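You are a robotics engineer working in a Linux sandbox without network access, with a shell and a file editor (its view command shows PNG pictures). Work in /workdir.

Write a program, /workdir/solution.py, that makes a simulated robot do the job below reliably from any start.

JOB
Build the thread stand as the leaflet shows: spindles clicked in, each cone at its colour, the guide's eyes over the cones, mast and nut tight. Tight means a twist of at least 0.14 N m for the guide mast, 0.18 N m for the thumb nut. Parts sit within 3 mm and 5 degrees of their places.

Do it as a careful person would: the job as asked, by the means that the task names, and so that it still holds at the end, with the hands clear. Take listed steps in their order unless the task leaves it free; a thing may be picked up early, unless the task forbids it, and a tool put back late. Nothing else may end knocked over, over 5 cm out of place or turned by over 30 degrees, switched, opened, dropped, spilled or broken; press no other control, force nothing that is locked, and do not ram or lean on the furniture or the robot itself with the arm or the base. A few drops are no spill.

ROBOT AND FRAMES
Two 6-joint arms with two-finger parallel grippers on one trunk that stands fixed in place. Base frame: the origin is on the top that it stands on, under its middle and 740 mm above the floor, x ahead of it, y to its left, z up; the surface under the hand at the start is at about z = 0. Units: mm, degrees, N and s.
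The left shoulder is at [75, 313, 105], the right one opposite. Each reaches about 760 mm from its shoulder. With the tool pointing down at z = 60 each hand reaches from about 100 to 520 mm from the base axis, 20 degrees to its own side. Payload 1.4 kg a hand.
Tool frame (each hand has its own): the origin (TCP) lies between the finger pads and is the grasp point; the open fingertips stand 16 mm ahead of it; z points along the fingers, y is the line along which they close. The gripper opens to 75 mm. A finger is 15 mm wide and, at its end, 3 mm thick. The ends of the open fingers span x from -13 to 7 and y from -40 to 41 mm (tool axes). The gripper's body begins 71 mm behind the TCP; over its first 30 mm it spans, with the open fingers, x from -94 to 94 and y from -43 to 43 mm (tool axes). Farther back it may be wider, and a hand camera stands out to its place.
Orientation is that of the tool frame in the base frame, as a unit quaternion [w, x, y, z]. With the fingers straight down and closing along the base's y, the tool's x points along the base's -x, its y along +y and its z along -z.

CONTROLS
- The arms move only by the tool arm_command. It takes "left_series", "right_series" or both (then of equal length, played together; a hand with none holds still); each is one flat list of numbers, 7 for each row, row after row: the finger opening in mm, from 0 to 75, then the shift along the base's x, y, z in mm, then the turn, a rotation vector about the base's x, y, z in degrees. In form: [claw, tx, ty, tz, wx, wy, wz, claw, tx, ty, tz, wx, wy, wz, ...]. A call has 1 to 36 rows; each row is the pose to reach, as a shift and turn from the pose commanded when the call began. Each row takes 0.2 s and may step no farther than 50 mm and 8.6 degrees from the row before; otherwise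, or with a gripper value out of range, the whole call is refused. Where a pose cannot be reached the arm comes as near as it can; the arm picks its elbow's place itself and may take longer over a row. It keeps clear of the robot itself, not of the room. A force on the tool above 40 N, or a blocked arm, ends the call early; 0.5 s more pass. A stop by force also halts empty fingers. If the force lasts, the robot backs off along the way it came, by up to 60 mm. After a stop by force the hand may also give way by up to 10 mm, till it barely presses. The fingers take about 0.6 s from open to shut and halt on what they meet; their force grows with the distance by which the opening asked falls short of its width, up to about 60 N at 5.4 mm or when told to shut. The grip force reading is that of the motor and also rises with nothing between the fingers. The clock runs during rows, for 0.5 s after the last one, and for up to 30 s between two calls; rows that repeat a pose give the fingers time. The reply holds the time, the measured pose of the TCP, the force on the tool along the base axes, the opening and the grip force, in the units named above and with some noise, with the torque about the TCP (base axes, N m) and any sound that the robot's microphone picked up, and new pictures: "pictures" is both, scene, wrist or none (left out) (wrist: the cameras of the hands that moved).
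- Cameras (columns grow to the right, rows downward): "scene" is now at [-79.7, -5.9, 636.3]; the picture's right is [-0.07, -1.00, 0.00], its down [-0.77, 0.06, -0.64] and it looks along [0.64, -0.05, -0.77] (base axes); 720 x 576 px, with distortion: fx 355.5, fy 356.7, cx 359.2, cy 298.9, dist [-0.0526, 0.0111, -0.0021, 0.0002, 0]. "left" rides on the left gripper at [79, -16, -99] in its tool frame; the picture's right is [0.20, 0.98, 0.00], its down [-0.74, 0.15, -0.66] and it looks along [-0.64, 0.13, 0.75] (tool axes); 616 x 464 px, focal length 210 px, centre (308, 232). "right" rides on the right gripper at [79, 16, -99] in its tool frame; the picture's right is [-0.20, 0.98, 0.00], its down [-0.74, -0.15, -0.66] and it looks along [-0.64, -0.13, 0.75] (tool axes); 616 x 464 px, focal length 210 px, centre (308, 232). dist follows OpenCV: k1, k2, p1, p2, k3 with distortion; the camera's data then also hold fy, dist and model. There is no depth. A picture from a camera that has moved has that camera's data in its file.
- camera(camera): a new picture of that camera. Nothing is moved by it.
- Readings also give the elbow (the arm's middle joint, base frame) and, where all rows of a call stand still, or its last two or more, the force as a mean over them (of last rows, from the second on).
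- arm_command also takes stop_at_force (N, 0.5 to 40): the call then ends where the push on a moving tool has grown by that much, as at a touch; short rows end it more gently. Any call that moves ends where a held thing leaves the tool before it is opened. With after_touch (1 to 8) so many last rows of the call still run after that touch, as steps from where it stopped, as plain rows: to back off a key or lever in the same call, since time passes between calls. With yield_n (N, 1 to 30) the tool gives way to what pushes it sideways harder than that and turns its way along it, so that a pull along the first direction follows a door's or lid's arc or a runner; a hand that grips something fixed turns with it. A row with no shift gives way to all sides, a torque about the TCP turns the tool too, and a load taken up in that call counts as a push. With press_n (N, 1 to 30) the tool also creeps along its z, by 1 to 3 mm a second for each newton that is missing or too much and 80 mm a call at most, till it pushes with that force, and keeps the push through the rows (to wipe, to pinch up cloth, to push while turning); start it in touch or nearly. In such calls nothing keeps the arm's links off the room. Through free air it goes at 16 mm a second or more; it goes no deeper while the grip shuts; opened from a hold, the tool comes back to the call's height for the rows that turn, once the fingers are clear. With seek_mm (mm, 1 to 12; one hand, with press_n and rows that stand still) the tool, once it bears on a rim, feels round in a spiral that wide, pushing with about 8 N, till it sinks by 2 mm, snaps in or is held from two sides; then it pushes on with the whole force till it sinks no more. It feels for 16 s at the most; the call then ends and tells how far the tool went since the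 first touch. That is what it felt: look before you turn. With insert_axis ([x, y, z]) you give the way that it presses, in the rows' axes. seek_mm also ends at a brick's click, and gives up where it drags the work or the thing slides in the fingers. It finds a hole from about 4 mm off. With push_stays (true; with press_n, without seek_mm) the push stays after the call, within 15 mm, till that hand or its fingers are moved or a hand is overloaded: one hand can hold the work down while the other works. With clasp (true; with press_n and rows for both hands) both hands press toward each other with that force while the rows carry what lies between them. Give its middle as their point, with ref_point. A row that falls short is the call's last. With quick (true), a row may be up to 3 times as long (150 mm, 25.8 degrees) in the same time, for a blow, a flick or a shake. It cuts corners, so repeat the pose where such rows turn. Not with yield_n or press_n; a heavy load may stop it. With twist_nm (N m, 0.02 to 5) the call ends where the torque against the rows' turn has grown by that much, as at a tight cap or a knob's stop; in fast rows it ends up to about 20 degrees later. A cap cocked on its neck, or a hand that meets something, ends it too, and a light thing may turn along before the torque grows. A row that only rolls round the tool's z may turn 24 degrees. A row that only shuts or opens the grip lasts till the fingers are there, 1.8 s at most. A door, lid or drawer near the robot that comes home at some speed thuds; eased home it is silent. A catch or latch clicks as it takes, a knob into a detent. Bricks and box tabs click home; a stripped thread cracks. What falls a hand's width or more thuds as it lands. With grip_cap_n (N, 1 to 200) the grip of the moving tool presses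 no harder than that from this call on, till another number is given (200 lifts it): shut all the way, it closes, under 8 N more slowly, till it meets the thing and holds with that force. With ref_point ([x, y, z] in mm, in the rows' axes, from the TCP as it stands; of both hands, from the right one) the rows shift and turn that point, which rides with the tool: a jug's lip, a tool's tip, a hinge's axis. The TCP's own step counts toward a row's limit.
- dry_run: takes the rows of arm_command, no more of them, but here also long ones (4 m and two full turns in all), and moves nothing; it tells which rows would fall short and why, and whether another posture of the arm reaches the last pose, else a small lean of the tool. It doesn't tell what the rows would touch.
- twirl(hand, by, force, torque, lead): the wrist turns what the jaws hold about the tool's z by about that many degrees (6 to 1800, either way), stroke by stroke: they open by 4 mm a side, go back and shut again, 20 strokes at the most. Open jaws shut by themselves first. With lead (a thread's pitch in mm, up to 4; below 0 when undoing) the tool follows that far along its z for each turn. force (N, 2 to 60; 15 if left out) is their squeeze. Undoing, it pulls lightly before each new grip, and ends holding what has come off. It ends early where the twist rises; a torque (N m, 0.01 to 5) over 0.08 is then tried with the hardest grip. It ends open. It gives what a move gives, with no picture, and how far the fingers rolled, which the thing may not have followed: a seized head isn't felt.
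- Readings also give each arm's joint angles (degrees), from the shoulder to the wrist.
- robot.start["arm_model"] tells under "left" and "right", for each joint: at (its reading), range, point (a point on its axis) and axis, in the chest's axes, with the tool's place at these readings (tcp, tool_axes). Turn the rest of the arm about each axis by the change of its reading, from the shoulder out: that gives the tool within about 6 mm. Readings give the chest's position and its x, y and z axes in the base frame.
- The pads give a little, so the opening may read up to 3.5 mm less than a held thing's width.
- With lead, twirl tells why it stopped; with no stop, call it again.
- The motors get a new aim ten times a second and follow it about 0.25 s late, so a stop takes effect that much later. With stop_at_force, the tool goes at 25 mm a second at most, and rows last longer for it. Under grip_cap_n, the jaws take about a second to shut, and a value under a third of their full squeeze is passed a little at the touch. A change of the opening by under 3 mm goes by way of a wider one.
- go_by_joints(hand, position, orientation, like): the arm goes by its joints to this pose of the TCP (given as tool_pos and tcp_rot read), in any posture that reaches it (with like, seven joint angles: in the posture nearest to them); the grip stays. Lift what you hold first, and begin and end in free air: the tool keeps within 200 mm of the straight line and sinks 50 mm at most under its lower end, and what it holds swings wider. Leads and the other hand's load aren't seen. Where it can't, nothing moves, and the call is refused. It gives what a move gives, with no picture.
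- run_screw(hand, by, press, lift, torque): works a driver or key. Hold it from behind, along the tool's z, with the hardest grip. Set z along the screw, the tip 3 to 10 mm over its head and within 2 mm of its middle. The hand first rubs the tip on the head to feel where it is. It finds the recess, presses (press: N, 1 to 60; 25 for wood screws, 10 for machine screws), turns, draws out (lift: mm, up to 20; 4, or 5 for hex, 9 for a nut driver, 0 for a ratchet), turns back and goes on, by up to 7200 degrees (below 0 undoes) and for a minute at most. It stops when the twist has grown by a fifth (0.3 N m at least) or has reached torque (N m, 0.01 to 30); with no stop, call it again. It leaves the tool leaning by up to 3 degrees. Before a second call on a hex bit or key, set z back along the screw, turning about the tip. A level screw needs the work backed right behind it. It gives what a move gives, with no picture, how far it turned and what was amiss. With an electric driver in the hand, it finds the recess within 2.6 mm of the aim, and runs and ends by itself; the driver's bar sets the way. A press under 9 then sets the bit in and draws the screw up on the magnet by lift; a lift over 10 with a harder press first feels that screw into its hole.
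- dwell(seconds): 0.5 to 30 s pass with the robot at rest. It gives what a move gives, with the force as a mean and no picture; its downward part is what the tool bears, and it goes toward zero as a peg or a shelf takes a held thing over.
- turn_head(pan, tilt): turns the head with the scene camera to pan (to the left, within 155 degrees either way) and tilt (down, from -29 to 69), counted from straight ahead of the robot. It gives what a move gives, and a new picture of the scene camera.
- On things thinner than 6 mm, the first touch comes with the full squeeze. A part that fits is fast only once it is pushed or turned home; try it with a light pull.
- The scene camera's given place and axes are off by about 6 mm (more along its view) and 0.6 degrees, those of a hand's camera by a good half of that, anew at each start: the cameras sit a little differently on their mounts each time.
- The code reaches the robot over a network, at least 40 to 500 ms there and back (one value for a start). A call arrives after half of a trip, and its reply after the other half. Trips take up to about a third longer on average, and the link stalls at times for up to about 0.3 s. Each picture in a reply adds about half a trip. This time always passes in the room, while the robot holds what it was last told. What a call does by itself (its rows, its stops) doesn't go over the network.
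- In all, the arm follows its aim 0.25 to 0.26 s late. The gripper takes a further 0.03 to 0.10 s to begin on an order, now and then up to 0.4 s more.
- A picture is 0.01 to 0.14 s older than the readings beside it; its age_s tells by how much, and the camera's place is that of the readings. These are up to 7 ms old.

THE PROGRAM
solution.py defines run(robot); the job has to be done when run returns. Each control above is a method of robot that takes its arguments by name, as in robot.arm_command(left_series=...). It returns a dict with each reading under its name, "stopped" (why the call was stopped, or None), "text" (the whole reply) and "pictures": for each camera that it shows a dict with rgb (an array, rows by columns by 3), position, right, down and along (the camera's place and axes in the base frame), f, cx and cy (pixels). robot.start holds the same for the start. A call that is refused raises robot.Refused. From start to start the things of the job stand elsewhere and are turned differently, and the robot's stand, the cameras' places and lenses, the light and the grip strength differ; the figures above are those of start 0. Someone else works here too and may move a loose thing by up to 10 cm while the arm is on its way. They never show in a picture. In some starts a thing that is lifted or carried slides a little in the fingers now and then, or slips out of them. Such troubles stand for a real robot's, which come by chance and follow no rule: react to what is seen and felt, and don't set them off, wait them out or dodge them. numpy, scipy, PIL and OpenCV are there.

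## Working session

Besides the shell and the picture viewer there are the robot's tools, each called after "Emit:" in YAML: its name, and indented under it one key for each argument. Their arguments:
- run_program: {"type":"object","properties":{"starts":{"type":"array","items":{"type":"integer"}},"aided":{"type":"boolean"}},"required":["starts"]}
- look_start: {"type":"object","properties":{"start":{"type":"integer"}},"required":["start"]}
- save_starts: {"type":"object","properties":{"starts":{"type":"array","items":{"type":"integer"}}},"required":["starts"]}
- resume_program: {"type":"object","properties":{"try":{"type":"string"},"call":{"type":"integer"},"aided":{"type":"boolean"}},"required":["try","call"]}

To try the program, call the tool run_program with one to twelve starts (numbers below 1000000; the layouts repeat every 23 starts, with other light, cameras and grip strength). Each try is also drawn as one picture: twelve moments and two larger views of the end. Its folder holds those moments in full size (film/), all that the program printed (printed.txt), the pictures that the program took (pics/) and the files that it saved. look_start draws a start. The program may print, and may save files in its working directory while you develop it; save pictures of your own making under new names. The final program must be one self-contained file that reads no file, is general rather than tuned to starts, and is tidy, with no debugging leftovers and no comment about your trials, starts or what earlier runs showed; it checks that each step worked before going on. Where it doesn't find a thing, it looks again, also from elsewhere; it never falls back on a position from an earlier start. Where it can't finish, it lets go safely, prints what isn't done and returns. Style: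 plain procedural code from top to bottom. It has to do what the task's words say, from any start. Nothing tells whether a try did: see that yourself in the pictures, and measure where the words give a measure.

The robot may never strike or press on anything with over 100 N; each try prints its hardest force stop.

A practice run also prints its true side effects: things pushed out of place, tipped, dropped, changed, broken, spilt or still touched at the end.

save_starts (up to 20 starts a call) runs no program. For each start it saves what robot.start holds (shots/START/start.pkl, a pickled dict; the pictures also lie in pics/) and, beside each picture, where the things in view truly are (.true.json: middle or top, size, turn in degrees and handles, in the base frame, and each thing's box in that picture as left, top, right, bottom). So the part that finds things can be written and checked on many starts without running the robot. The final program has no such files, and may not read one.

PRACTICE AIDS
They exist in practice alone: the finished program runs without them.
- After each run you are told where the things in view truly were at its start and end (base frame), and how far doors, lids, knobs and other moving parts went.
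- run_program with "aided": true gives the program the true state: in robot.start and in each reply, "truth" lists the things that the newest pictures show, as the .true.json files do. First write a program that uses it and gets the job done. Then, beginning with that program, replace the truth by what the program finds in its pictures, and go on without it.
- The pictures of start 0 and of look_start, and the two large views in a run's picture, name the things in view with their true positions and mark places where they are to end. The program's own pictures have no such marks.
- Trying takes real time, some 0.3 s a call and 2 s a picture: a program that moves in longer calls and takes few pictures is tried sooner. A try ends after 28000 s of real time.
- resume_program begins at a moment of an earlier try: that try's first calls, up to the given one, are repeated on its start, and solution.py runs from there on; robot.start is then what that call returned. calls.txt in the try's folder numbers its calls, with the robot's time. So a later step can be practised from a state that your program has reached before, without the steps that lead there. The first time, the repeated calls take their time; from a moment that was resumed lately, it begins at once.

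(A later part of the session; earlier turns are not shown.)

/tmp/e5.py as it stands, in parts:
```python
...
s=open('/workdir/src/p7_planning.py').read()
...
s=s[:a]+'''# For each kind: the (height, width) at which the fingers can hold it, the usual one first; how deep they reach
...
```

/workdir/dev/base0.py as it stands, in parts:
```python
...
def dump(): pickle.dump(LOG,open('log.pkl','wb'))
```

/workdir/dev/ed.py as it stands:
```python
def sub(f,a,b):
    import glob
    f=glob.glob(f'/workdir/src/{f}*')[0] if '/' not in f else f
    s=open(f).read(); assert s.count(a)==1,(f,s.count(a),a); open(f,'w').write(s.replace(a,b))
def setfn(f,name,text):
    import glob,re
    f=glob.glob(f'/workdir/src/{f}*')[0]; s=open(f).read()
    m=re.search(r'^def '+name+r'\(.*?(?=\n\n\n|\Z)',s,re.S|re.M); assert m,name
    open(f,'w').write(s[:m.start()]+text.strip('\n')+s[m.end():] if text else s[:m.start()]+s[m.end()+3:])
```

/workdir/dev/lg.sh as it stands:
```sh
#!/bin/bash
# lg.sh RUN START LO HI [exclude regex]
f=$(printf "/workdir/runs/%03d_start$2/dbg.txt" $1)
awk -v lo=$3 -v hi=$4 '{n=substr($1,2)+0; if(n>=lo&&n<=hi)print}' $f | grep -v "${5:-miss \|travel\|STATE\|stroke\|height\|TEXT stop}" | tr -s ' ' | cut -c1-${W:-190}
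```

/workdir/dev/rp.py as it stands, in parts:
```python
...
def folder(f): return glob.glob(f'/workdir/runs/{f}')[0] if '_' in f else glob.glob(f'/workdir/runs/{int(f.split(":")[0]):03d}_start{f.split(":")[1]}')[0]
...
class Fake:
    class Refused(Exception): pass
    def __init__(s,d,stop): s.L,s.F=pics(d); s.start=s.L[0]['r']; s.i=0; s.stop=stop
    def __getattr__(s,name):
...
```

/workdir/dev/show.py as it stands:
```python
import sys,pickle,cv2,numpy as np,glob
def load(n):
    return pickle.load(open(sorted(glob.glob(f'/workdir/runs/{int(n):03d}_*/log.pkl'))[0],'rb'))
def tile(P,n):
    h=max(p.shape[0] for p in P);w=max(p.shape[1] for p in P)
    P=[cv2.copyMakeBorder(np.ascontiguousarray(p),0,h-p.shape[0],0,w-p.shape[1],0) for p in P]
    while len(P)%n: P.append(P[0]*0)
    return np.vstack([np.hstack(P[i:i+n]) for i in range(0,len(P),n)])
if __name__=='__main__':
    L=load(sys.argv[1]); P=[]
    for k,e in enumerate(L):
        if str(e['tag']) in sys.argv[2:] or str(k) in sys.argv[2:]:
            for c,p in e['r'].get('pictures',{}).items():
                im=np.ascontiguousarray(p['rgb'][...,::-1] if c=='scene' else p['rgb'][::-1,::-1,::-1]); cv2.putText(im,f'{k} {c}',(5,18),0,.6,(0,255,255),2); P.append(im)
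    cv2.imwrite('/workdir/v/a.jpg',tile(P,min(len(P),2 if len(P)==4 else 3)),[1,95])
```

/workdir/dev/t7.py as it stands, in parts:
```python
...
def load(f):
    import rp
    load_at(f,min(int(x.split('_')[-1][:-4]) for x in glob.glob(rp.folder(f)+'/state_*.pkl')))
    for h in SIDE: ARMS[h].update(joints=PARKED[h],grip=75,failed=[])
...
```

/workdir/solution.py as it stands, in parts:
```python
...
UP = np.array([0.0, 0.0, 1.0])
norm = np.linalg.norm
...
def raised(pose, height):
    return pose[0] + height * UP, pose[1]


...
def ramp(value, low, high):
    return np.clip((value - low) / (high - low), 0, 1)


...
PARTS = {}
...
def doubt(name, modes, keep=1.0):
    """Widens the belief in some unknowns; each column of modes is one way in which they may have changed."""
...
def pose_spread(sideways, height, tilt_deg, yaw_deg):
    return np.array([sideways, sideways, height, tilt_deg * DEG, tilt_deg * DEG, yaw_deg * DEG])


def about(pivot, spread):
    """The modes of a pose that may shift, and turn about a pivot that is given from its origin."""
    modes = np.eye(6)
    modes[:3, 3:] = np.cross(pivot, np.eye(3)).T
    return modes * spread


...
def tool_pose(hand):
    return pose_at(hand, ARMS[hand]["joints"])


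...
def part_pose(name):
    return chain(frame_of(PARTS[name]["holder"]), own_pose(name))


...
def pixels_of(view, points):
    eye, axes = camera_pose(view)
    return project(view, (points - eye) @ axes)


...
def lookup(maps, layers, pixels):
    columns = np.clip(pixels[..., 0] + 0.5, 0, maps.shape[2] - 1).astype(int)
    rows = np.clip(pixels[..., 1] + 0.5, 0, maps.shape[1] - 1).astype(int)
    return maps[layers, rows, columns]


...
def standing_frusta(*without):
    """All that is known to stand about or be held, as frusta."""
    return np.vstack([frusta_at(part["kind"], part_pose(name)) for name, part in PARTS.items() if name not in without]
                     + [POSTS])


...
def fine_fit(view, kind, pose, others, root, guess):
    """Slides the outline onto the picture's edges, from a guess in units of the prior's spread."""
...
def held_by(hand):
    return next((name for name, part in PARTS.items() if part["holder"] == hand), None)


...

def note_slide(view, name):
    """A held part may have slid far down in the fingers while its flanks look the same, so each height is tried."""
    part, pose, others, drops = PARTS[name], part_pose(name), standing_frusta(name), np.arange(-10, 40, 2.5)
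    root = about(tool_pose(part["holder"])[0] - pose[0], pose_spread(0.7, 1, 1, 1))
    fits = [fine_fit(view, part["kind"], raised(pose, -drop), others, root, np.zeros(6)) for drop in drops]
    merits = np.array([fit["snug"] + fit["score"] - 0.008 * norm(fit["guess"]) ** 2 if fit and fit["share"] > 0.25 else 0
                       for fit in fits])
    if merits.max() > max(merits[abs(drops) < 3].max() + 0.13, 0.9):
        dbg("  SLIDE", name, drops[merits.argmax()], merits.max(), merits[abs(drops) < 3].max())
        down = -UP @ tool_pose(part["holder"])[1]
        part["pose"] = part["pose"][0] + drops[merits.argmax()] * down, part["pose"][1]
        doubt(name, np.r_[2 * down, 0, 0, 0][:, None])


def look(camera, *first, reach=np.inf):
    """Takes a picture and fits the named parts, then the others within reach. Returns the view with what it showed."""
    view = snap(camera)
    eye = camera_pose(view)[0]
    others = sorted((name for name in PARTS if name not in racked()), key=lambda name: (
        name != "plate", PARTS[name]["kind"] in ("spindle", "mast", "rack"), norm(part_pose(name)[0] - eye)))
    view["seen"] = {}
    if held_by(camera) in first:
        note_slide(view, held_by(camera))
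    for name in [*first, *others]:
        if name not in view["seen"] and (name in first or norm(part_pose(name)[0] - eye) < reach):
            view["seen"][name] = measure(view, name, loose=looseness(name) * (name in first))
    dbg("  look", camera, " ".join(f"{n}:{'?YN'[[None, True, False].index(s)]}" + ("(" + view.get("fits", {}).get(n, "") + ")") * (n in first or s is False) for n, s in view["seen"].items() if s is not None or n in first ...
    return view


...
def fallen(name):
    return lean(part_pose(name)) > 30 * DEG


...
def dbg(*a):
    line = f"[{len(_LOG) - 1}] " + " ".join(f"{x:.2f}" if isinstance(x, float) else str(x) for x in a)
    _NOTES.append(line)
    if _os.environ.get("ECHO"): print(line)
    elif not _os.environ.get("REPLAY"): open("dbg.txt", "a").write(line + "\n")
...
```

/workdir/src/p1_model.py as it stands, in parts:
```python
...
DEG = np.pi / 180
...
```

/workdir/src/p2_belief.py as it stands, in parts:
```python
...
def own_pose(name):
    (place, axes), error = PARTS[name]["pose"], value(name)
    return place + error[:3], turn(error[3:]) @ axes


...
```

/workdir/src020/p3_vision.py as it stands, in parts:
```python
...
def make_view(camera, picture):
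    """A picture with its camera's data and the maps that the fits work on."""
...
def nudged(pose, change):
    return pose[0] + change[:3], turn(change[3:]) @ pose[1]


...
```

View /workdir/v/a.jpg

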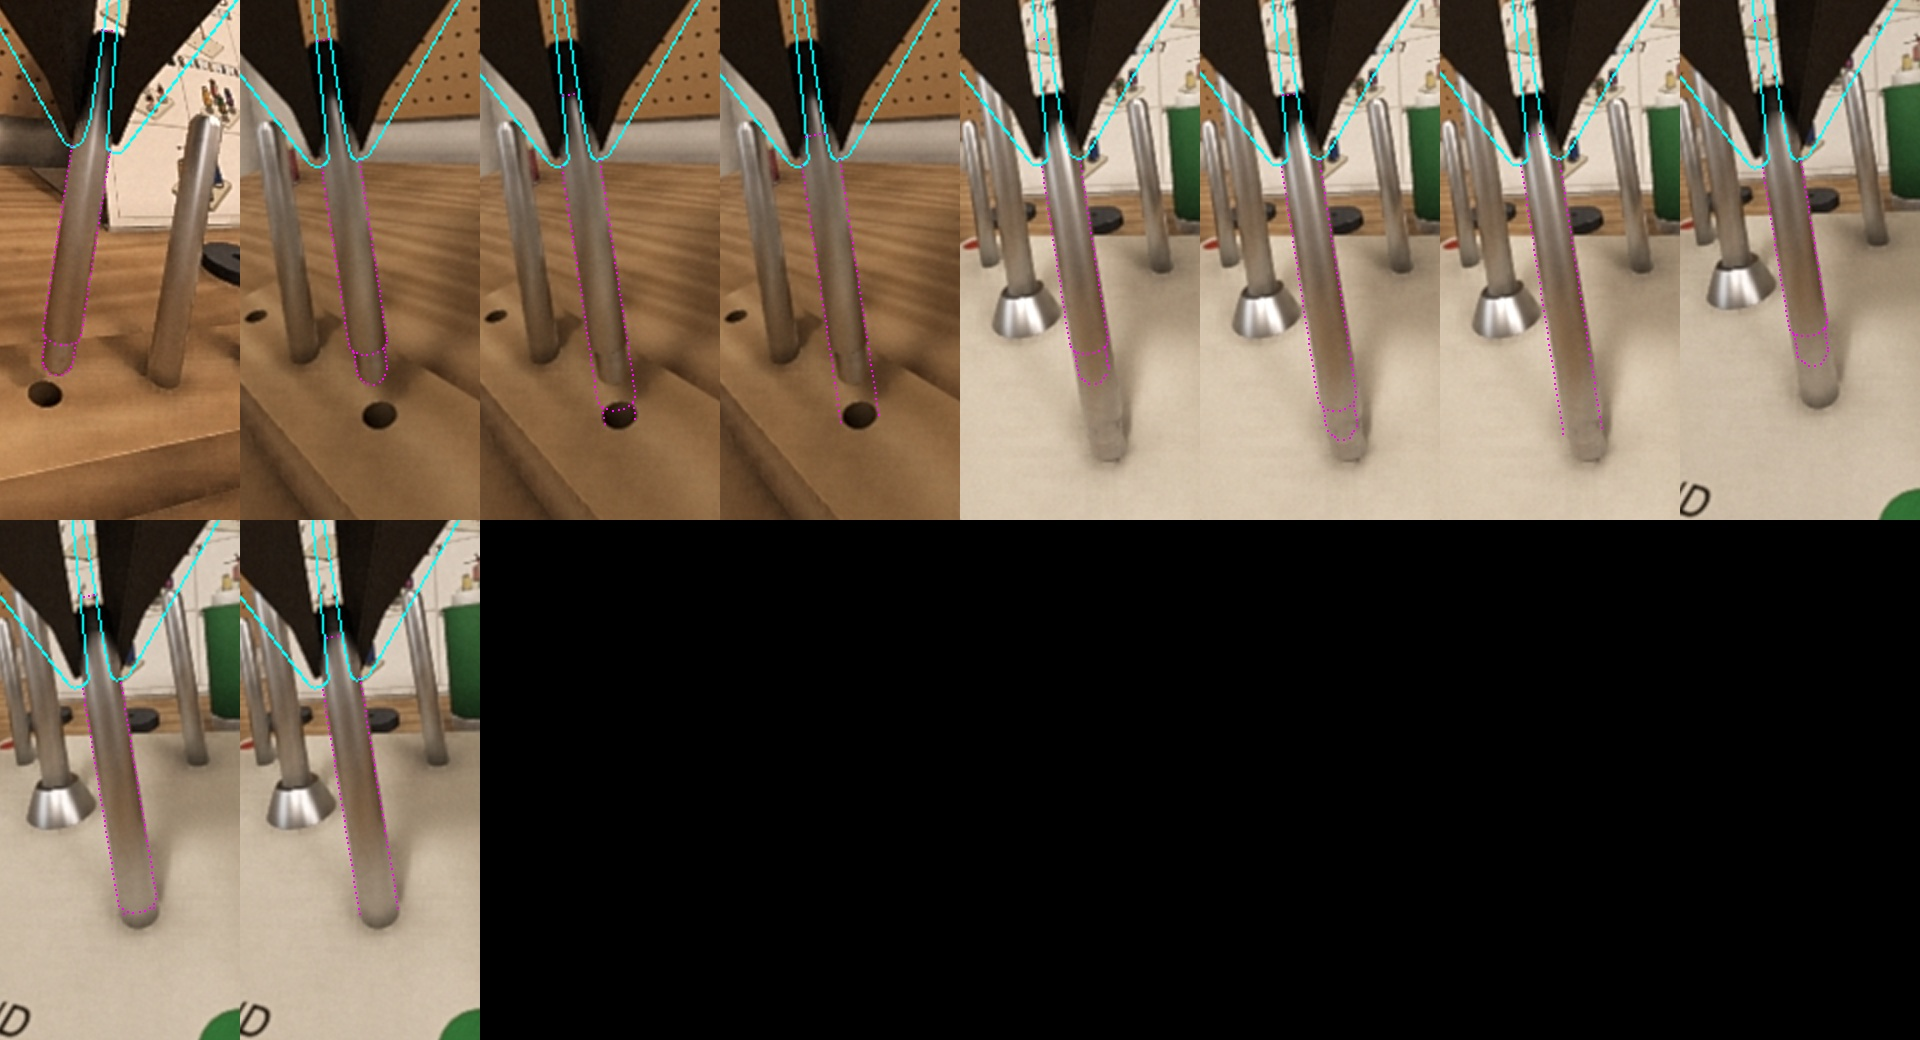

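```bash
cd /workdir/dev; export OMP_NUM_THREADS=1 OPENBLAS_NUM_THREADS=1; ls ../runs/020_start104/pics | head -4; python3 - <<'E'
from ed import *
setfn('p6','note_slide','''
def dark_top(view, pose):
    """How clearly, from 0 to 1, a spindle's top shows here as it does between the fingers, where it mirrors their black."""
    light = lookup(view["tones"][None, ..., 0], 0, pixels_of(view, pose[0] + np.outer([101, 103, 104, 108, 109], pose[1][:, 2])))
    return ramp(light[3:].mean() - max(light[:3].max(), -1.2), 0.1, 0.7)


def note_slide(view, name):
    """A held part may have slid far down in the fingers while its flanks look the same, so each height is tried."""
    part, pose, others, drops = PARTS[name], part_pose(name), standing_frusta(name, "plate", "rack"), np.arange(-10, 35, 2.5)
    root = about(tool_pose(part["holder"])[0] - pose[0], pose_spread(0.7, 1, 1, 1))
    fits = [fine_fit(view, part["kind"], raised(pose, -drop), others, root, np.zeros(6)) for drop in drops]
    merits = np.array([fit["snug"] + fit["score"] - 0.008 * norm(fit["guess"]) ** 2
                       + 0.25 * (part["kind"] == "spindle" and dark_top(view, fit["pose"]))
                       if fit and fit["share"] > 0.25 else 0 for fit in fits])
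    if merits.max() > max(merits[abs(drops) < 3].max() + 0.13, 0.9):
        dbg("  SLIDE", name, drops[merits.argmax()], merits.max(), merits[abs(drops) < 3].max())
        down = -UP @ tool_pose(part["holder"])[1]
        part["pose"] = part["pose"][0] + drops[merits.argmax()] * down, part["pose"][1]
        doubt(name, np.r_[2 * down, 0, 0, 0][:, None])
''')
sub('p6','    if held_by(camera) in first:\n','    if held_by(camera) in first and not fallen(held_by(camera)):\n')
sub('/workdir/dev/rp.py',"s.start=s.L[0]['r'];","s.start=s.L[0]['r']; [p.update(rgb=cv2.imread(f'{d}/pics/000_{c}.png')[...,::-1]) for c,p in s.start['pictures'].items() if os.path.exists(f'{d}/pics/000_{c}.png')];")
E
cat > hs1b.py <<'E'
import rp,sys,pickle
f,stop=sys.argv[1],int(sys.argv[2]); d=rp.folder('20:'+f); G={}; exec(compile(open(d+'/solution.py').read(),'solution.py','exec'),G); R=rp.Fake(d,stop); out=[]; ns=G['note_slide']
def hook(v,n):
    c=v['camera']; out.append(dict(i=R.i,camera=c,pic=R.L[R.i]['r']['pictures'][c],file=R.F[R.i,c],state=pickle.dumps({k:G[k] for k in G['_STATE']}))); ns(v,n)
G['note_slide']=hook
try: G['run'](R)
except rp.Done: pass
pickle.dump(out,open(f'hs_18_{f}.pkl','wb')); print(f,[e['i'] for e in out])
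E
(python3 hs1b.py 104 480 & (python3 hs1b.py 108 260; python3 hs1b.py 112 260); wait) 2>&1 | tail -8
```

```text
000_left.json
000_left.png
000_right.json
000_right.png
reduced
Trying again, as practice drop.
Trying again, as the mast does not go on.
Done: mast.
Trying again, as practice drop.
Trying again, as practice drop.
calls 481 cpu 120 real 121
104 [61, 98, 101, 123, 127, 142, 146, 148, 156, 161, 167, 169, 179, 182, 184, 186, 192, 195, 197, 199, 206, 212, 220, 226, 234, 259, 262, 264, 270, 373, 379, 381, 386, 403]
```

```bash
cd /workdir/dev; export OMP_NUM_THREADS=1 OPENBLAS_NUM_THREADS=1; cat > hs3.py <<'E'
exec(open('lib.py').read())
import collections
src=open('/workdir/src/p6_looking.py').read(); src=src[src.index('def note_slide'):src.index('    if merits.max() >')]+'    return drops,merits\n'; exec(src)
R=collections.defaultdict(list); rng=np.random.default_rng(0); B=collections.Counter()
for f in sys.argv[1:]:
    for e in pickle.load(open(f'hs_18_{f}.pkl','rb')):
        v=None
        for d in (0,8,16,26):
            for k,x in pickle.loads(e['state']).items(): globals()[k].clear(); (globals()[k].extend if isinstance(x,list) else globals()[k].update)(x)
            h=e['camera']; n=held_by(h); k=PARTS[n]['kind']
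            if k not in('spindle','mast') or fallen(n): break
            v=v or make_view(h,dict(e['pic'],rgb=cv2.imread(e['file'])[...,::-1]))
            true=own_pose(n); p,a=PARTS[n]['pose']; M=about(8*UP-p,np.r_[.7,.3,.7,.4*DEG,.8*DEG,.4*DEG]); PARTS[n]['pose']=nudged((p+d*UP@tool_pose(h)[1],a),M@rng.normal(size=6))
            D,m=note_slide(v,n); R[k,d].append(m[abs(D)>3].max()-m[abs(D)<3].max()); B[k,d]+=abs(D[m.argmax()]*(R[k,d][-1]>.13)-d)>5
            if d==0 and R[k,d][-1]>0.05: print(f,e["i"],k,D[m.argmax()],m.max().round(2),m[abs(D)<3].max().round(2))
for k,x in sorted(R.items()): print(k,len(x),'wrong',B[k],np.percentile(x,[0,5,10,25,50,75,95,100]))
E
python3 hs3.py 47 53 73 79 83 85 104 108 112
```

```text
83 187 spindle 5.0 1.57 1.49
85 221 spindle 17.5 1.59 1.31
85 346 spindle 20.0 1.59 1.28
104 379 spindle 25.0 1.38 1.21
112 208 spindle 7.5 1.73 1.62
112 213 spindle 5.0 1.53 1.47
112 218 spindle 5.0 1.59 1.48
('mast', 0) 44 wrong 0 [-0.28 -0.25 -0.25 -0.23 -0.19 -0.16 -0.08 -0.01]
('mast', 8) 44 wrong 3 [0.06 0.12 0.17 0.21 0.25 0.33 0.38 0.54]
('mast', 16) 44 wrong 0 [0.24 0.3  0.31 0.33 0.36 0.42 0.53 0.77]
('mast', 26) 44 wrong 0 [0.36 0.38 0.4  0.44 0.49 0.55 0.62 0.7 ]
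('spindle', 0) 67 wrong 3 [-0.54 -0.48 -0.47 -0.4  -0.34 -0.19  0.11  0.31]
('spindle', 8) 67 wrong 5 [0.04 0.17 0.22 0.32 0.4  0.48 0.54 0.57]
('spindle', 16) 67 wrong 4 [0.12 0.23 0.25 0.36 0.46 0.53 0.69 1.01]
('spindle', 26) 67 wrong 2 [0.12 0.2  0.25 0.41 0.5  0.65 0.84 1.08]
```

```bash
cd /workdir/dev; export W=140; ./lg.sh 20 108 275 312 | cut -c1-140; ./lg.sh 20 104 123 240 "travel\|STATE\|look\|held" | head -70
```

```text
[275] glance []
[278] look right plate:Y(1.00/0.94/0.4/0.4) spindle 0:N(0.26/0.19/0.9/0.8) mast:Y
[278] PLACED spindle 0 False [0. 0. 0.] 0.00 -31.34
[281] look right plate:Y(0.98/0.87/0.7/0.8) spindle 0:Y(0.63/0.63/0.9/0.9) mast:Y
[281] PLACED spindle 0 True [ 0.1 -0.02 1.13] 0.05 -31.34
[284] look scene plate:Y pad 2:Y pad 1:Y adapter 3:Y nut:Y guide:Y adapter 2:Y adapter 1:Y adapter 0:Y blue:Y pad 3:Y green:Y pad 0:Y red:Y 
[284] REGRASP spindle 0 right 1.89
[288] look right plate:Y(0.96/0.81/0.7/0.2) spindle 0:Y(0.41/0.34/0.9/0.8) green:Y mast:Y
[290] look right spindle 0:N(0.35/0.26/0.9/1.2)
[294] TROUBLE the fingers missed the spindle
[297] glance []
[300] look right plate:Y(1.00/0.94/0.4/0.4) spindle 0:N(0.26/0.16/0.9/0.7) mast:Y
[300] PLACED spindle 0 False [0. 0. 0.] 0.00 -31.34
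[303] look right plate:Y(0.98/0.88/0.7/0.5) spindle 0:Y(0.59/0.60/0.9/0.8) mast:Y
[303] PLACED spindle 0 True [ 0.07 -0.01 0.9 ] 0.12 -31.34
[306] look scene plate:Y pad 2:Y pad 1:Y adapter 3:Y nut:Y guide:Y adapter 2:Y adapter 1:Y adapter 0:Y blue:Y pad 3:Y green:Y pad 0:Y red:Y 
[306] REGRASP spindle 0 right 2.41
[310] look right plate:Y(0.98/0.85/0.4/0.6) spindle 0:N(0.14/0.13/0.8/0.8) green:Y mast:Y
[312] look right spindle 0:N(0.29/0.21/0.9/0.2)
[128] miss [1.85 1.55 0.86] [ 0.27 0.15 -0.1 ]
[132] PLAN mast left 2.32 80.00 [234.08 455.97 17.01] [0. 0. 0.]
[137] miss [-0.54 -1.86 -0.86] [-0.38 -0. 0.18]
[138] miss [-0.1 -0.49 -2.73] [-0.23 0.1 0.55]
[139] miss [-0.41 0.37 -0.4 ] [ 0.16 -0.01 0.38]
[140] gap 26.80 [-0.4 0.5 -0.29]
[148] aim [0. 0.] [0. 0.]
[148] miss [ 1.23 -0.96 2.41] [-0.67 -0.3 0.33]
[149] miss [ 2.64 -4.12 4.66] [-0.74 -0.33 0.09]
[150] miss [ 1.79 -3.36 3.76] [-0.52 -0.2 0.06]
[151] miss [-1.96 -0.23 0.48] [ 0.36 0.35 -0.13]
[152] miss [ 0.43 -3.13 4. ] [-0.38 -0.25 0.13]
[153] miss [0.45 0.11 2.02] [ 0.16 -0.05 0.61]
[154] lowered [ 2.98 -4.7 -2.02] [-0.2 -0.2 0.9]
[156] aim [-1.5 1.5] [0. 0.]
[156] miss [-0.88 -2.39 1.83] [-1.05 -0.94 0.36]
[157] miss [ 2.9 -0.88 1.97] [-0.56 -0.88 1.34]
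[158] miss [-0.17 0.5 -0.75] [-0.31 -0.07 1.39]
[159] lowered [ 5.04 -4.46 -1.46] [ 0.6 -0.3 -1.4]
[161] aim [-2.1 2.1] [0. 0.]
[161] miss [-2.38 -0.94 2.14] [-0.58 -0.71 0.09]
[162] miss [ 1.79 -2.51 4.09] [-0.7 -0.94 0.62]
[163] miss [ 0.59 -0.45 2. ] [-0.26 -0.61 0.54]
[164] miss [ 0.24 -0.03 -0.94] [ 0.09 -0.36 0.58]
[165] lowered [ 0.91 -3.76 -4.03] [ 0.4 -0.1 -2.5]
[166] lowered [ 2.26 -3.22 -6.64] [ 0.4 -1. 0.1]
[167] seen at [ 4.7 -4.4 -4.97] 0.38
[169] aim [-2.34 2.34] [0. 0.]
[169] miss [-0.87 -0.08 -0.76] [-0.57 -0.5 0.13]
[170] miss [ 4.04 -2.49 3.73] [-1.06 -0.99 0.63]
[171] miss [-0.38 0.94 -1.6 ] [ 0.02 -0.08 0.05]
[172] miss [-0.47 0.85 -1.6 ] [ 0.02 -0.08 0.05]
[173] miss [-0.44 0.81 -1.63] [ 0. -0.1 0.05]
[174] miss [ 1.56 -1.94 1.39] [-0.63 -0.54 0.06]
[175] miss [ 0.76 -0.57 2.85] [-0.64 -0.57 0.08]
[177] lowered [ 4.09 -4.52 -1.38] [ 0.4 -0.8 0. ]
[179] aim [-2.48 2.44] [0. 0.]
[179] miss [-3.14 1.83 -2.8 ] [ 0.06 -0.07 0.17]
[180] miss [-0.01 0.07 -0.39] [ 0.03 -0.18 0.55]
[181] lowered [ 0.83 -2.65 -5.51] [ 0.1 -0.3 -1. ]
[182] seen at [ 3.84 -4.37 -3.66] 0.51
[183] lowered [ 1.57 -2.27 -6.76] [ 0.1 -0.1 -1.3]
[184] seen at [ 4.66 -4.32 -4.37] 0.71
[186] aim [-2.68 2.51] [0. 0.]
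[186] miss [-4.06 1.82 -1.96] [-0.09 -0.14 -0.19]
[187] miss [0.54 1.38 0.09] [-0.02 -0.29 0.72]
[188] miss [ 0.52 -0.8 -0.05] [-0.2 -0.37 0.49]
[189] miss [-0.35 -0.22 0. ] [-0.12 -0.34 0.38]
[190] lowered [ 3.56 -3.56 -1.19] [ 0.5 -0.5 -0.3]
[192] aim [-2.96 2.87] [0. 0.]
[192] miss [-4.81 0.53 -2.7 ] [0.07 0.09 0.01]
[193] miss [ 0.24 0.45 -0.2 ] [ 0.05 -0.1 1.02]
[194] lowered [ 1.6 -2.48 -5.67] [-0.2 0. -1.7]
[195] seen at [ 4.62 -4.05 -4.04] 0.44
[196] lowered [ 1.84 -3.38 -8.61] [ 2.6 -3.2 -2.1]
[197] seen at [ 5.31 -5. -6.19] 0.67
[199] aim [-2.97 2.87] [0. 0.]
[199] miss [-3.87 2.3 -5.16] [0.2 0.07 0.21]
[200] miss [ 1.1 0.51 -0.73] [-0.04 -0.18 0.8 ]
[201] miss [1.02 1.09 1.31] [-0.21 -0.26 0.68]
[202] miss [0.35 0.63 0.73] [-0.15 -0.2 0.51]
[203] miss [0.25 0.64 0.61] [-0.15 -0.2 0.51]
[204] lowered [ 3.69 -3.66 -1.15] [ 0.2 0.4 -0.1]
[206] aim [-3.27 3.14] [0. 0.]
[206] miss [-4.91 1.92 -2.15] [-0.1 0.22 -0.22]
[207] miss [ 0.11 1.65 -1.66] [0.2 0.21 0.86]
[208] miss [ 2.56 -2.24 2.55] [-0.71 -0.39 0.79]
[209] miss [ 0.35 0.29 -0.34] [-0.05 0.05 0.62]
[210] lowered [ 2.6 -3.87 -1.17] [ 0.3 0.3 -1.1]
[212] aim [-2.75 3.58] [0. 0.]
```

```bash
cd /workdir; ls; ls src dev; wc -l src/*; cat src/p1*.py src/p2*.py
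```

```text
__pycache__
dev
pics
runs
shots
solution.py
src
src017
src018
src020
start0
v
dev:
OUT0.pkl
V0.pkl
an.py
an2.py
at.py
base0.py
build.sh
cal0.py
cal1.py
cal2.py
col.py
crop.py
drop.py
e1.py
e2.py
e3.py
e_dry.py
ed.py
ex
f1.py
f2.py
f3.py
f4.py
f5.py
f6.py
fg.py
fr.py
g1.py
head.py
held.py
hs.py
hs1b.py
hs2.py
hs3.py
hs4.py
hs_18_104.pkl
hs_18_108.pkl
hs_18_112.pkl
hs_18_47.pkl
hs_18_53.pkl
hs_18_73.pkl
hs_18_79.pkl
hs_18_83.pkl
hs_18_85.pkl
ins.py
kp.py
lay.pkl
lg.sh
lib.py
ls_pics.py
mk1.txt
mk2.txt
mkex.py
nu.py
o1.txt
o2.txt
q.py
resid.py
resid.sh
resid2.py
rp.py
show.py
smoke.py
sn.py
snap_17_47.pkl
snap_17_48.pkl
snap_17_49.pkl
snap_17_52.pkl
snap_17_54.pkl
snap_17_55.pkl
snap_17_58.pkl
snap_17_59.pkl
snap_17_63.pkl
snap_17_65.pkl
snaps.py
t1.py
t10.py
t11.py
t2.py
t3.py
t4.py
t5.py
t6.py
t7.py
t8.py
t9.py
tm.py
tum0.py
wrap.py
x1.py
x2.py
x3.py
x4.py

src:
p1_model.py
p2_belief.py
p3_vision.py
p4_search.py
p5_motion.py
p6_looking.py
p7_planning.py
p8_handling.py
p9_job.py
   261 src/p1_model.py
   207 src/p2_belief.py
   388 src/p3_vision.py
   273 src/p4_search.py
   296 src/p5_motion.py
   172 src/p6_looking.py
   208 src/p7_planning.py
   403 src/p8_handling.py
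   168 src/p9_job.py
  2376 total
"""Builds the thread stand: mast, spindles, felt pads, adapters, cones, guide and thumb nut.

Every part is a known solid whose outline is fitted in the pictures. One Kalman filter holds the
places of the parts together with the errors of the arms and cameras, so each look also calibrates.
Lengths are in mm and angles in radians unless a name says otherwise.
"""
import itertools

import cv2
import numpy as np
from scipy.spatial.transform import Rotation

# ------------------------------------------------------------------ geometry

DEG = np.pi / 180
UP = np.array([0.0, 0.0, 1.0])
norm = np.linalg.norm


def rot_x(angle):
    c, s = np.cos(angle), np.sin(angle)
    return np.array([[1, 0, 0], [0, c, -s], [0, s, c]])


def rot_y(angle):
    c, s = np.cos(angle), np.sin(angle)
    return np.array([[c, 0, s], [0, 1, 0], [-s, 0, c]])


def rot_z(angle):
    c, s = np.cos(angle), np.sin(angle)
    return np.array([[c, -s, 0], [s, c, 0], [0, 0, 1]])


def turn(vector):
    return cv2.Rodrigues(np.array(vector, float))[0]


def turn_vector(matrix):
    return Rotation.from_matrix(matrix).as_rotvec()


def chain(outer, inner):
    """A pose is (position, rotation matrix); this puts inner into the frame that holds outer."""
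    return outer[0] + outer[1] @ inner[0], outer[1] @ inner[1]


def invert(pose):
    return -pose[0] @ pose[1], pose[1].T


def raised(pose, height):
    return pose[0] + height * UP, pose[1]


def wrap(angle, period=2 * np.pi):
    return (angle + period / 2) % period - period / 2


def heading(matrix):
    return np.arctan2(matrix[1, 0], matrix[0, 0])


def lean(pose):
    return np.arccos(np.clip(pose[1][2, 2], -1, 1))


def ramp(value, low, high):
    return np.clip((value - low) / (high - low), 0, 1)


# ------------------------------------------------------------------ the arms

SIDE = {"left": 1.0, "right": -1.0}
OTHER = {"left": "right", "right": "left"}
SHOULDER = {hand: np.array([60.0, 300 * side, 105.0]) for hand, side in SIDE.items()}
UPPER_ARM = np.array([0.0, 0.0, 264.0])
FOREARM = np.array([-60.0, 0.0, 245.0])
WRIST = np.array([0.0, 0.0, 74.0])
TOOL = np.array([43.9, 0.0, 166.3])
JOINT_LOW = np.array([-145, -85, 26, -88, -88, -118]) * DEG
JOINT_HIGH = np.array([145, 115, 172, 88, 88, 118]) * DEG
CAMERA_AXES = Rotation.from_matrix([[0.2030, -0.7386, -0.6428], [0.9792, 0.1531, 0.1333],
                                    [0.0, -0.6565, 0.7543]]).as_matrix()
MOUNT = {hand: (np.array([78.5, -16.1 * side, -99.5]),
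                np.diag([1, side, 1]) @ CAMERA_AXES @ np.diag([side, 1, 1])) for hand, side in SIDE.items()}


def links(hand, joints):
    """The poses of upper arm, forearm, wrist and tool."""
    swing = rot_z(joints[0])
    upper = SHOULDER[hand] + 20 * swing[:, 0], swing @ rot_y(joints[1])
    fore = chain(upper, (UPPER_ARM, rot_y(joints[2])))
    wrist = chain(fore, (FOREARM, rot_y(joints[3])))
    palm = chain(wrist, (WRIST, rot_x(joints[4]) @ rot_z(joints[5])))
    return upper, fore, wrist, (palm[0] + palm[1] @ TOOL, palm[1])


def forward(hand, joints):
    return links(hand, joints)[3]


def inverse(hand, pose):
    """The joint angles for a tool pose; beyond the reach they lie outside the joints' ranges."""
    palm = pose[0] - pose[1] @ TOOL - SHOULDER[hand]
    swing = np.arctan2(palm[1], palm[0])
    axes = rot_z(-swing) @ pose[1]
    pitch = np.arctan2(axes[0, 2], axes[2, 2]) % (2 * np.pi)
    out = np.hypot(palm[0], palm[1]) - 20 - WRIST[2] * np.sin(pitch)
    high = palm[2] - WRIST[2] * np.cos(pitch)
    first, second = UPPER_ARM[2], np.hypot(FOREARM[0], FOREARM[2])
    bend = np.arccos(min(max((out ** 2 + high ** 2 - first ** 2 - second ** 2) / (2 * first * second), -1), 1))
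    shoulder = np.arctan2(out, high) - np.arctan2(second * np.sin(bend), first + second * np.cos(bend))
    elbow = bend + np.arctan2(-FOREARM[0], FOREARM[2])
    return np.array([swing, shoulder, elbow, pitch - shoulder - elbow,
                     -np.arcsin(min(max(axes[1, 2], -1), 1)), np.arctan2(axes[1, 0], axes[1, 1])])


def joint_margin(joints):
    return min((joints - JOINT_LOW).min(), (JOINT_HIGH - joints).min())


def weight_torques(joints):
    """Roughly what the arm's own weight puts on each joint, in N m."""
    pitch = joints[1] + joints[2] + joints[3]
    wrist = 1.9 * np.sin(pitch)
    elbow = wrist + 5.2 * np.sin(joints[1] + joints[2] - 14 * DEG)
    aside = np.sin(joints[4]) * np.cos(pitch)
    return np.array([0, elbow + 8.4 * np.sin(joints[1]), elbow, wrist, 0.2 * aside + 0.2 * np.tanh(4 * aside), 0])


def balls_along(start, end, radius, spacing):
    count = int(norm(np.subtract(end, start)) / spacing) + 2
    return np.c_[np.linspace(start, end, count), np.full(count, radius)]


FINGER_BALLS = np.vstack([balls_along((back + r, r, z), (6.5 - r, r, z), r, 1.5 * r) for z, back, r in (
    (14, -5, 2), (10, -9, 2.2), (5, -14, 2.8), (-1, -20, 3.5), (-9, -28, 5), (-19, -40, 7), (-32, -60, 9),
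    (-52, -95, 13))] + [balls_along((-84, 29, -60), (-22, 29, -60), 12, 16)])
BODY_BALLS = np.vstack([balls_along((x, -38, -80), (x, 38, -80), 11, 13) for x in (-10, -28, -46, -65, -84)]
                       + [balls_along((x, -30, -65), (x, 30, -65), 8, 12) for x in (-20, -42, -64, -86)]
                       + [balls_along((-48, 0, -105), (-44, 0, -170), 36, 25),
                          balls_along((-15, -4, -116), (75, -15, -108), 5, 9), [[85, -17, -106, 17]]])


def hand_balls(hand, gap):
    """Balls (x, y, z, radius) in the tool's frame: those of the gripper's body and camera, and those of its fingers."""
    finger = FINGER_BALLS + [0, gap / 2, 0, 0]
    return BODY_BALLS * [1, SIDE[hand], 1, 1], np.vstack([finger, finger * [1, -1, 1, 1]])


def placed(pose, balls):
    return np.c_[balls[:, :3] @ pose[1].T + pose[0], balls[:, 3]]


LINK_BALLS = (np.vstack([balls_along((0, 0, 30), (0, 0, 200), 38, 35), [[0, 0, 225, 50], [0, 0, 264, 52]]]),
              np.vstack([balls_along((-60, 0, 40), FOREARM, 38, 35), [[-25, 0, 20, 48]]]),
              np.array([[0, 0, 0, 45], [0, 0, 45, 40], [-62, 0, 74, 42], [-50, 0, 35, 35]], float))


# ------------------------------------------------------------------ the parts

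COLOURS = ("red", "blue", "green", "yellow")
CORNERS = np.array([[1, 1, 0], [1, -1, 0], [-1, -1, 0], [-1, 1, 0]], float)
PLATE_TOP = 17.0
PLATE_HALF = 104.8
HOLES = 56.0 * CORNERS
DOTS = 89.3 * CORNERS
RACK_TOP = 20.0
RACK_HALF = np.array([88.0, 22.0, RACK_TOP / 2])
RACK_HOLES = {f"spindle {k}": np.array([44.0 * k - 66, 0, 0]) for k in range(4)}
PIN = 11.0
PART_KINDS = {**{colour: colour for colour in COLOURS}, "guide": "guide",
              **{f"{kind} {k}": kind for kind in ("pad", "adapter") for k in range(4)},
              "nut": "nut", "mast": "mast", "rack": "rack", **{name: "spindle" for name in RACK_HOLES}}


def solid(colour, profile, rounding=0.0, creases=(), at=(0, 0, 0), axes=np.eye(3)):
    """A turned body. Its profile of (radius, height) runs out along the bottom, up, and in along the top.

    A body without a colour takes up room, but is not looked for in the pictures.
    """
    return dict(colour=colour, profile=np.array(profile, float), rounding=rounding, creases=creases,
                pose=(np.array(at, float), axes))


def drum(radius, bottom, top):
    return [(0, bottom), (radius, bottom), (radius, top), (0, top)]


def washer(inner, outer, top):
    return [(inner, 0), (outer, 0), (outer, top), (inner, top), (inner, 0)]


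def cone_shape(colour):
    return [solid("grey", [(0, 0), (27.6, 0), (27.2, 8), (0, 8)], 0.8),
            solid(colour, [(0, 8), (27.2, 8), (20.4, 95), (0, 95)], 1),
            solid("grey", [(0, 95), (13, 95), (11.9, 105), (8.85, 105), (8.85, 95)], 0.6, creases=(3,))]


SHAPES = {
    "plate": [solid(None, drum(4, 0, 13))] + [solid(None, drum(11, -PLATE_TOP, -2), at=at) for at in HOLES],
    "rack": [solid(None, drum(18, -RACK_TOP, -2), at=at) for at in RACK_HOLES.values()],
    "mast": [solid("steel", [(0, 0), (17, 0), (10, 14), (7, 14), (7, 145), (14, 145), (14, 165), (2.5, 165),
                             (2.5, 191), (0, 191)], 0.8)],
    "spindle": [solid("steel", [(0, 0), (3, 0), (4.8, 2.5), (4.8, PIN), (6, PIN), (6, 103.5), (4, 106), (0, 106)], 0.5)],
    "pad": [solid("dark", washer(6.3, 28, 10), 0.8, creases=(3,))],
    "adapter": [solid("dark", [(6.3, 0), (17.4, 0), (17.4, 8.5), (12.9, 34), (6.3, 34), (6.3, 0)], 1, creases=(4,))],
    "guide": [solid("dark", washer(3.1, 15.8, 16), 0.8, creases=(3,))]
             + [solid("light", washer(3.1, 7.9, 4), 1, at=at) for at in HOLES]
             + [solid(None, drum(2, 15, 70), at=2 * UP, axes=rot_z(angle * DEG) @ rot_y(90 * DEG))
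                for angle in (45, 135, 225, 315)],
    "nut": [solid("brass", [(0, 0), (8.8, 0), (8.8, 12), (15.1, 12), (15.1, 24), (0, 24)], 1.7)],
    **{colour: cone_shape(colour) for colour in COLOURS},
}
RESTING_LEANS_DEG = {"rack": [0], "mast": [0, 91], "spindle": [90], "pad": [0], "adapter": [0, 99, 180], "guide": [0, 180],
                     "nut": [0, 62, 90, 180], **{colour: [0, 94.5] for colour in COLOURS}}


def frusta_of(shape):
    """Rows of (foot x y z, axis x y z, length, foot radius, top radius) that fill a shape."""
    rows = []
    for body in shape:
        place, axes = body["pose"]
        for (r0, z0), (r1, z1) in zip(body["profile"], body["profile"][1:]):
            if z1 > z0:
                rows.append([*(place + z0 * axes[:, 2]), *axes[:, 2], z1 - z0, r0, r1])
    return np.array(rows)


FRUSTA = {kind: frusta_of(shape) for kind, shape in SHAPES.items()}
MIDDLE = {kind: (rows[:, 2] + rows[:, 5] * rows[:, 6]).max() / 2 * UP for kind, rows in FRUSTA.items()}


def frusta_at(kind, pose):
    rows = FRUSTA[kind]
    return np.c_[rows[:, :3] @ pose[1].T + pose[0], rows[:, 3:6] @ pose[1].T, rows[:, 6:]]


def middle_of(kind, pose):
    return pose[0] + pose[1] @ MIDDLE[kind]


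def tipped(kind, pose, change):
    """A part's pose after a shift and a turn about its middle."""
    axes = turn(change[3:]) @ pose[1]
    return middle_of(kind, pose) + change[:3] - axes @ MIDDLE[kind], axes


def end_for_end(kind, pose):
    return tipped(kind, pose, np.r_[0, 0, 0, np.pi * pose[1][:, 0]])


def standing_on(kind, spot, axes):
    """The pose of a part so turned that has its middle over a spot and its lowest point at the spot's height."""
    rows = frusta_at(kind, (np.zeros(3), axes))
    slant = norm(rows[:, 3:5], axis=1)
    lowest = (rows[:, 2] + np.minimum(-rows[:, 7] * slant, rows[:, 5] * rows[:, 6] - rows[:, 8] * slant)).min()
    return spot - np.r_[(axes @ MIDDLE[kind])[:2], lowest], axes


# ------------------------------------------------------------------ what is believed

BELIEF = {"mean": np.zeros(0), "cov": np.zeros((0, 0)), "slots": {}}
PARTS = {}
LOST = {}
ARMS = {}
ARM_SPREAD = np.r_[np.array([1.0, 1.2, 1.5, 2.5, 3.0, 2.0]) * DEG,        # zero error of each joint
                   np.array([0, 0.04, 0.04, 0.20, 0.6, 0]) * DEG,         # its give for each N m
                   np.array([0.06, 0.03, 0.02, 0.04, 0.06, 0.06]) * DEG,  # its play
                   2, 2, 6, np.full(3, 0.35 * DEG),                       # the camera's seat
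                   3, 3, 3, np.array([1.2, 1.2, 0.1]) * DEG]              # the arm's footing
ARM_MEAN = np.r_[np.zeros(6), np.array([0, 0.06, 0.02, 0.35, 1.2, 0]) * DEG,
                 np.array([-0.13, -0.04, 0, -0.03, -0.06, -0.09]) * DEG, np.zeros(12)]
POSTURE_SPREAD = np.array([0.08, 0.1, 0.1, 0.2, 0.2, 0.15]) * DEG


def believe(name, spread, mean=0.0):
    """Starts the unknowns of this name afresh, independent of all others."""
    if name not in BELIEF["slots"]:
        BELIEF["slots"][name] = len(BELIEF["mean"]) + np.arange(len(spread))
        BELIEF["mean"] = np.pad(BELIEF["mean"], (0, len(spread)))
        BELIEF["cov"] = np.pad(BELIEF["cov"], (0, len(spread)))
    slot = BELIEF["slots"][name]
    BELIEF["mean"][slot] = mean
    BELIEF["cov"][slot] = BELIEF["cov"][:, slot] = 0
    BELIEF["cov"][slot, slot] = np.square(spread)


def doubt(name, modes, keep=1.0):
    """Widens the belief in some unknowns; each column of modes is one way in which they may have changed."""
    slot = BELIEF["slots"][name]
    BELIEF["mean"][slot] *= keep
    BELIEF["cov"][slot] *= keep
    BELIEF["cov"][:, slot] *= keep
    BELIEF["cov"][np.ix_(slot, slot)] += modes @ modes.T


def value(name):
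    return BELIEF["mean"][BELIEF["slots"][name]]


def pose_spread(sideways, height, tilt_deg, yaw_deg):
    return np.array([sideways, sideways, height, tilt_deg * DEG, tilt_deg * DEG, yaw_deg * DEG])


def about(pivot, spread):
    """The modes of a pose that may shift, and turn about a pivot that is given from its origin."""
    modes = np.eye(6)
    modes[:3, 3:] = np.cross(pivot, np.eye(3)).T
    return modes * spread


def start_belief():
    BELIEF.update(mean=np.zeros(0), cov=np.zeros((0, 0)), slots={})
    PARTS.clear()
    LOST.clear()
    believe("scene", np.r_[3.5, 3.5, 9, np.full(3, 0.45 * DEG)])
    for hand in SIDE:
        believe(hand, ARM_SPREAD, ARM_MEAN)
        believe(hand + " posture", POSTURE_SPREAD)
        ARMS[hand] = dict(joints=None, slack=np.zeros(6), gap=75.0)


def note_joints(hand, joints):
    """Takes in a new reading: the play shifts sides, and what held for the last posture fades."""
    arm = ARMS[hand]
    if arm["joints"] is not None:
        change = joints - arm["joints"]
        arm["slack"] = np.clip(arm["slack"] + change / (0.2 * DEG), -1, 1)
        keep = np.exp(-norm(change) / (40 * DEG) - 0.05 * min(norm(change) / DEG, 1))
        doubt(hand + " posture", np.diag(POSTURE_SPREAD) * np.sqrt(1 - keep ** 2), keep)
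    arm["joints"] = joints


def note_reply(reply):
    for hand, side in SIDE.items():
        if hand + "_tool_pos" in reply:
            read = np.delete(reply[hand + "_joint angles"], 2) - [0, 0, 0, 0, 90, 0]
            by_joints = forward(hand, read * [-side, 1, 1, 1, -side, -side] * DEG)[1]
            axes = Rotation.from_quat(np.roll(reply[hand + "_tcp_rot"], -1)).as_matrix()
            axes = turn(0.3 * turn_vector(by_joints @ axes.T)) @ axes
            note_joints(hand, inverse(hand, (np.array(reply[hand + "_tool_pos"], float), axes)))
            ARMS[hand].update(gap=reply[hand + "_finger_gap"], force=np.array(reply[hand + "_wrist_force"]),
                              torque=np.array(reply[hand + "_wrist_torque"]))


def joint_error(hand, joints):
    """How far the links truly stand from what the motors read."""
    errors = value(hand)
    return (errors[:6] + errors[6:12] * weight_torques(joints) + errors[12:18] * ARMS[hand]["slack"]
            + value(hand + " posture"))


def footing(hand):
    error = value(hand)[24:]
    axes = turn(error[3:])
    return SHOULDER[hand] + error[:3] - axes @ SHOULDER[hand], axes


def pose_at(hand, joints):
    """Where the tool truly is when the motors read these angles."""
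    return chain(footing(hand), forward(hand, joints + joint_error(hand, joints)))


def joints_for(hand, pose):
    """What the motors read when the tool truly is at this pose."""
    joints = inverse(hand, chain(invert(footing(hand)), pose))
    return joints - joint_error(hand, joints - joint_error(hand, joints))


def tool_pose(hand):
    return pose_at(hand, ARMS[hand]["joints"])


def arm_balls(hand, joints, gap):
    """Balls that fill the upper arm, forearm, wrist, gripper and fingers: five arrays in the base frame."""
    foot = footing(hand)
    poses = [chain(foot, pose) for pose in links(hand, joints + joint_error(hand, joints))]
    return [placed(pose, balls) for pose, balls in zip(poses + poses[3:], LINK_BALLS + hand_balls(hand, gap))]


def camera_seat(hand):
    error = value(hand)[18:24]
    return chain(MOUNT[hand], (error[:3], turn(error[3:])))


def camera_pose(view):
    name = view["camera"]
    if name == "scene":
        return chain(view["given"], (value(name)[:3], turn(value(name)[3:])))
    return chain(pose_at(name, view["joints"]), camera_seat(name))


def set_part(name, kind, pose, spread, holder=None, pivot=0.0):
    """Puts a part at a pose in the base frame, or in the frame of the hand, plate or rack that holds it."""
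    PARTS.setdefault(name, {}).update(kind=kind, pose=pose, holder=holder, misses=0, unsure=False)
    believe(name, np.zeros(6))
    doubt(name, about(pose[1] @ (pivot * UP), spread))


def spot_of(name):
    """The point of the table under a part's middle."""
    return middle_of(PARTS[name]["kind"], part_pose(name)) * [1, 1, 0]


def forget(name):
    """The part is no longer where it was; only that place is kept, to search around it."""
    LOST[name] = spot_of(name)
    del PARTS[name]


def racked():
    """The spindles that have not left the rack."""
    return [name for name in RACK_HOLES if (PARTS[name]["holder"] == "rack" if name in PARTS else name not in LOST)]


def own_pose(name):
    (place, axes), error = PARTS[name]["pose"], value(name)
    return place + error[:3], turn(error[3:]) @ axes


def frame_of(holder):
    if holder is None:
        return np.zeros(3), np.eye(3)
    return tool_pose(holder) if holder in SIDE else part_pose(holder)


def part_pose(name):
    return chain(frame_of(PARTS[name]["holder"]), own_pose(name))


def sensitivity(pose_of, names):
    """How a pose (shift, turn) depends on the unknowns of these parts, arms and cameras."""
    base = pose_of()
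    rows = np.zeros((6, len(BELIEF["mean"])))
    names = [name for name in names if name]
    for name in set(names + [hand + " posture" for hand in names if hand in SIDE]):
        for index in BELIEF["slots"][name]:
            BELIEF["mean"][index] += 1e-4
            place, axes = pose_of()
            BELIEF["mean"][index] -= 1e-4
            change = axes @ base[1].T
            rows[:, index] = np.r_[place - base[0], change[2, 1], change[0, 2], change[1, 0]] / 1e-4
    return rows


def hand_over(name, holder):
    """From now on the part rides with this hand or the plate or, with None, stays where it is."""
    def pose_of():
        return chain(invert(frame_of(holder)), part_pose(name))
    slot = BELIEF["slots"][name]
    mapping = np.eye(len(BELIEF["mean"]))
    mapping[slot] = sensitivity(pose_of, [name, holder, PARTS[name]["holder"]])
    PARTS[name].update(pose=pose_of(), holder=holder)
    BELIEF["mean"][slot] = 0
    BELIEF["cov"] = mapping @ BELIEF["cov"] @ mapping.T


def fuse(rows, information, pull):
    """The Kalman step for a measurement of rows @ unknowns, given in information form."""
    cross = BELIEF["cov"] @ rows.T
    gain = cross @ np.linalg.inv(np.eye(len(rows)) + information @ rows @ cross)
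    BELIEF["mean"] += gain @ pull
    cov = BELIEF["cov"] - gain @ information @ cross.T
    BELIEF["cov"] = (cov + cov.T) / 2
```

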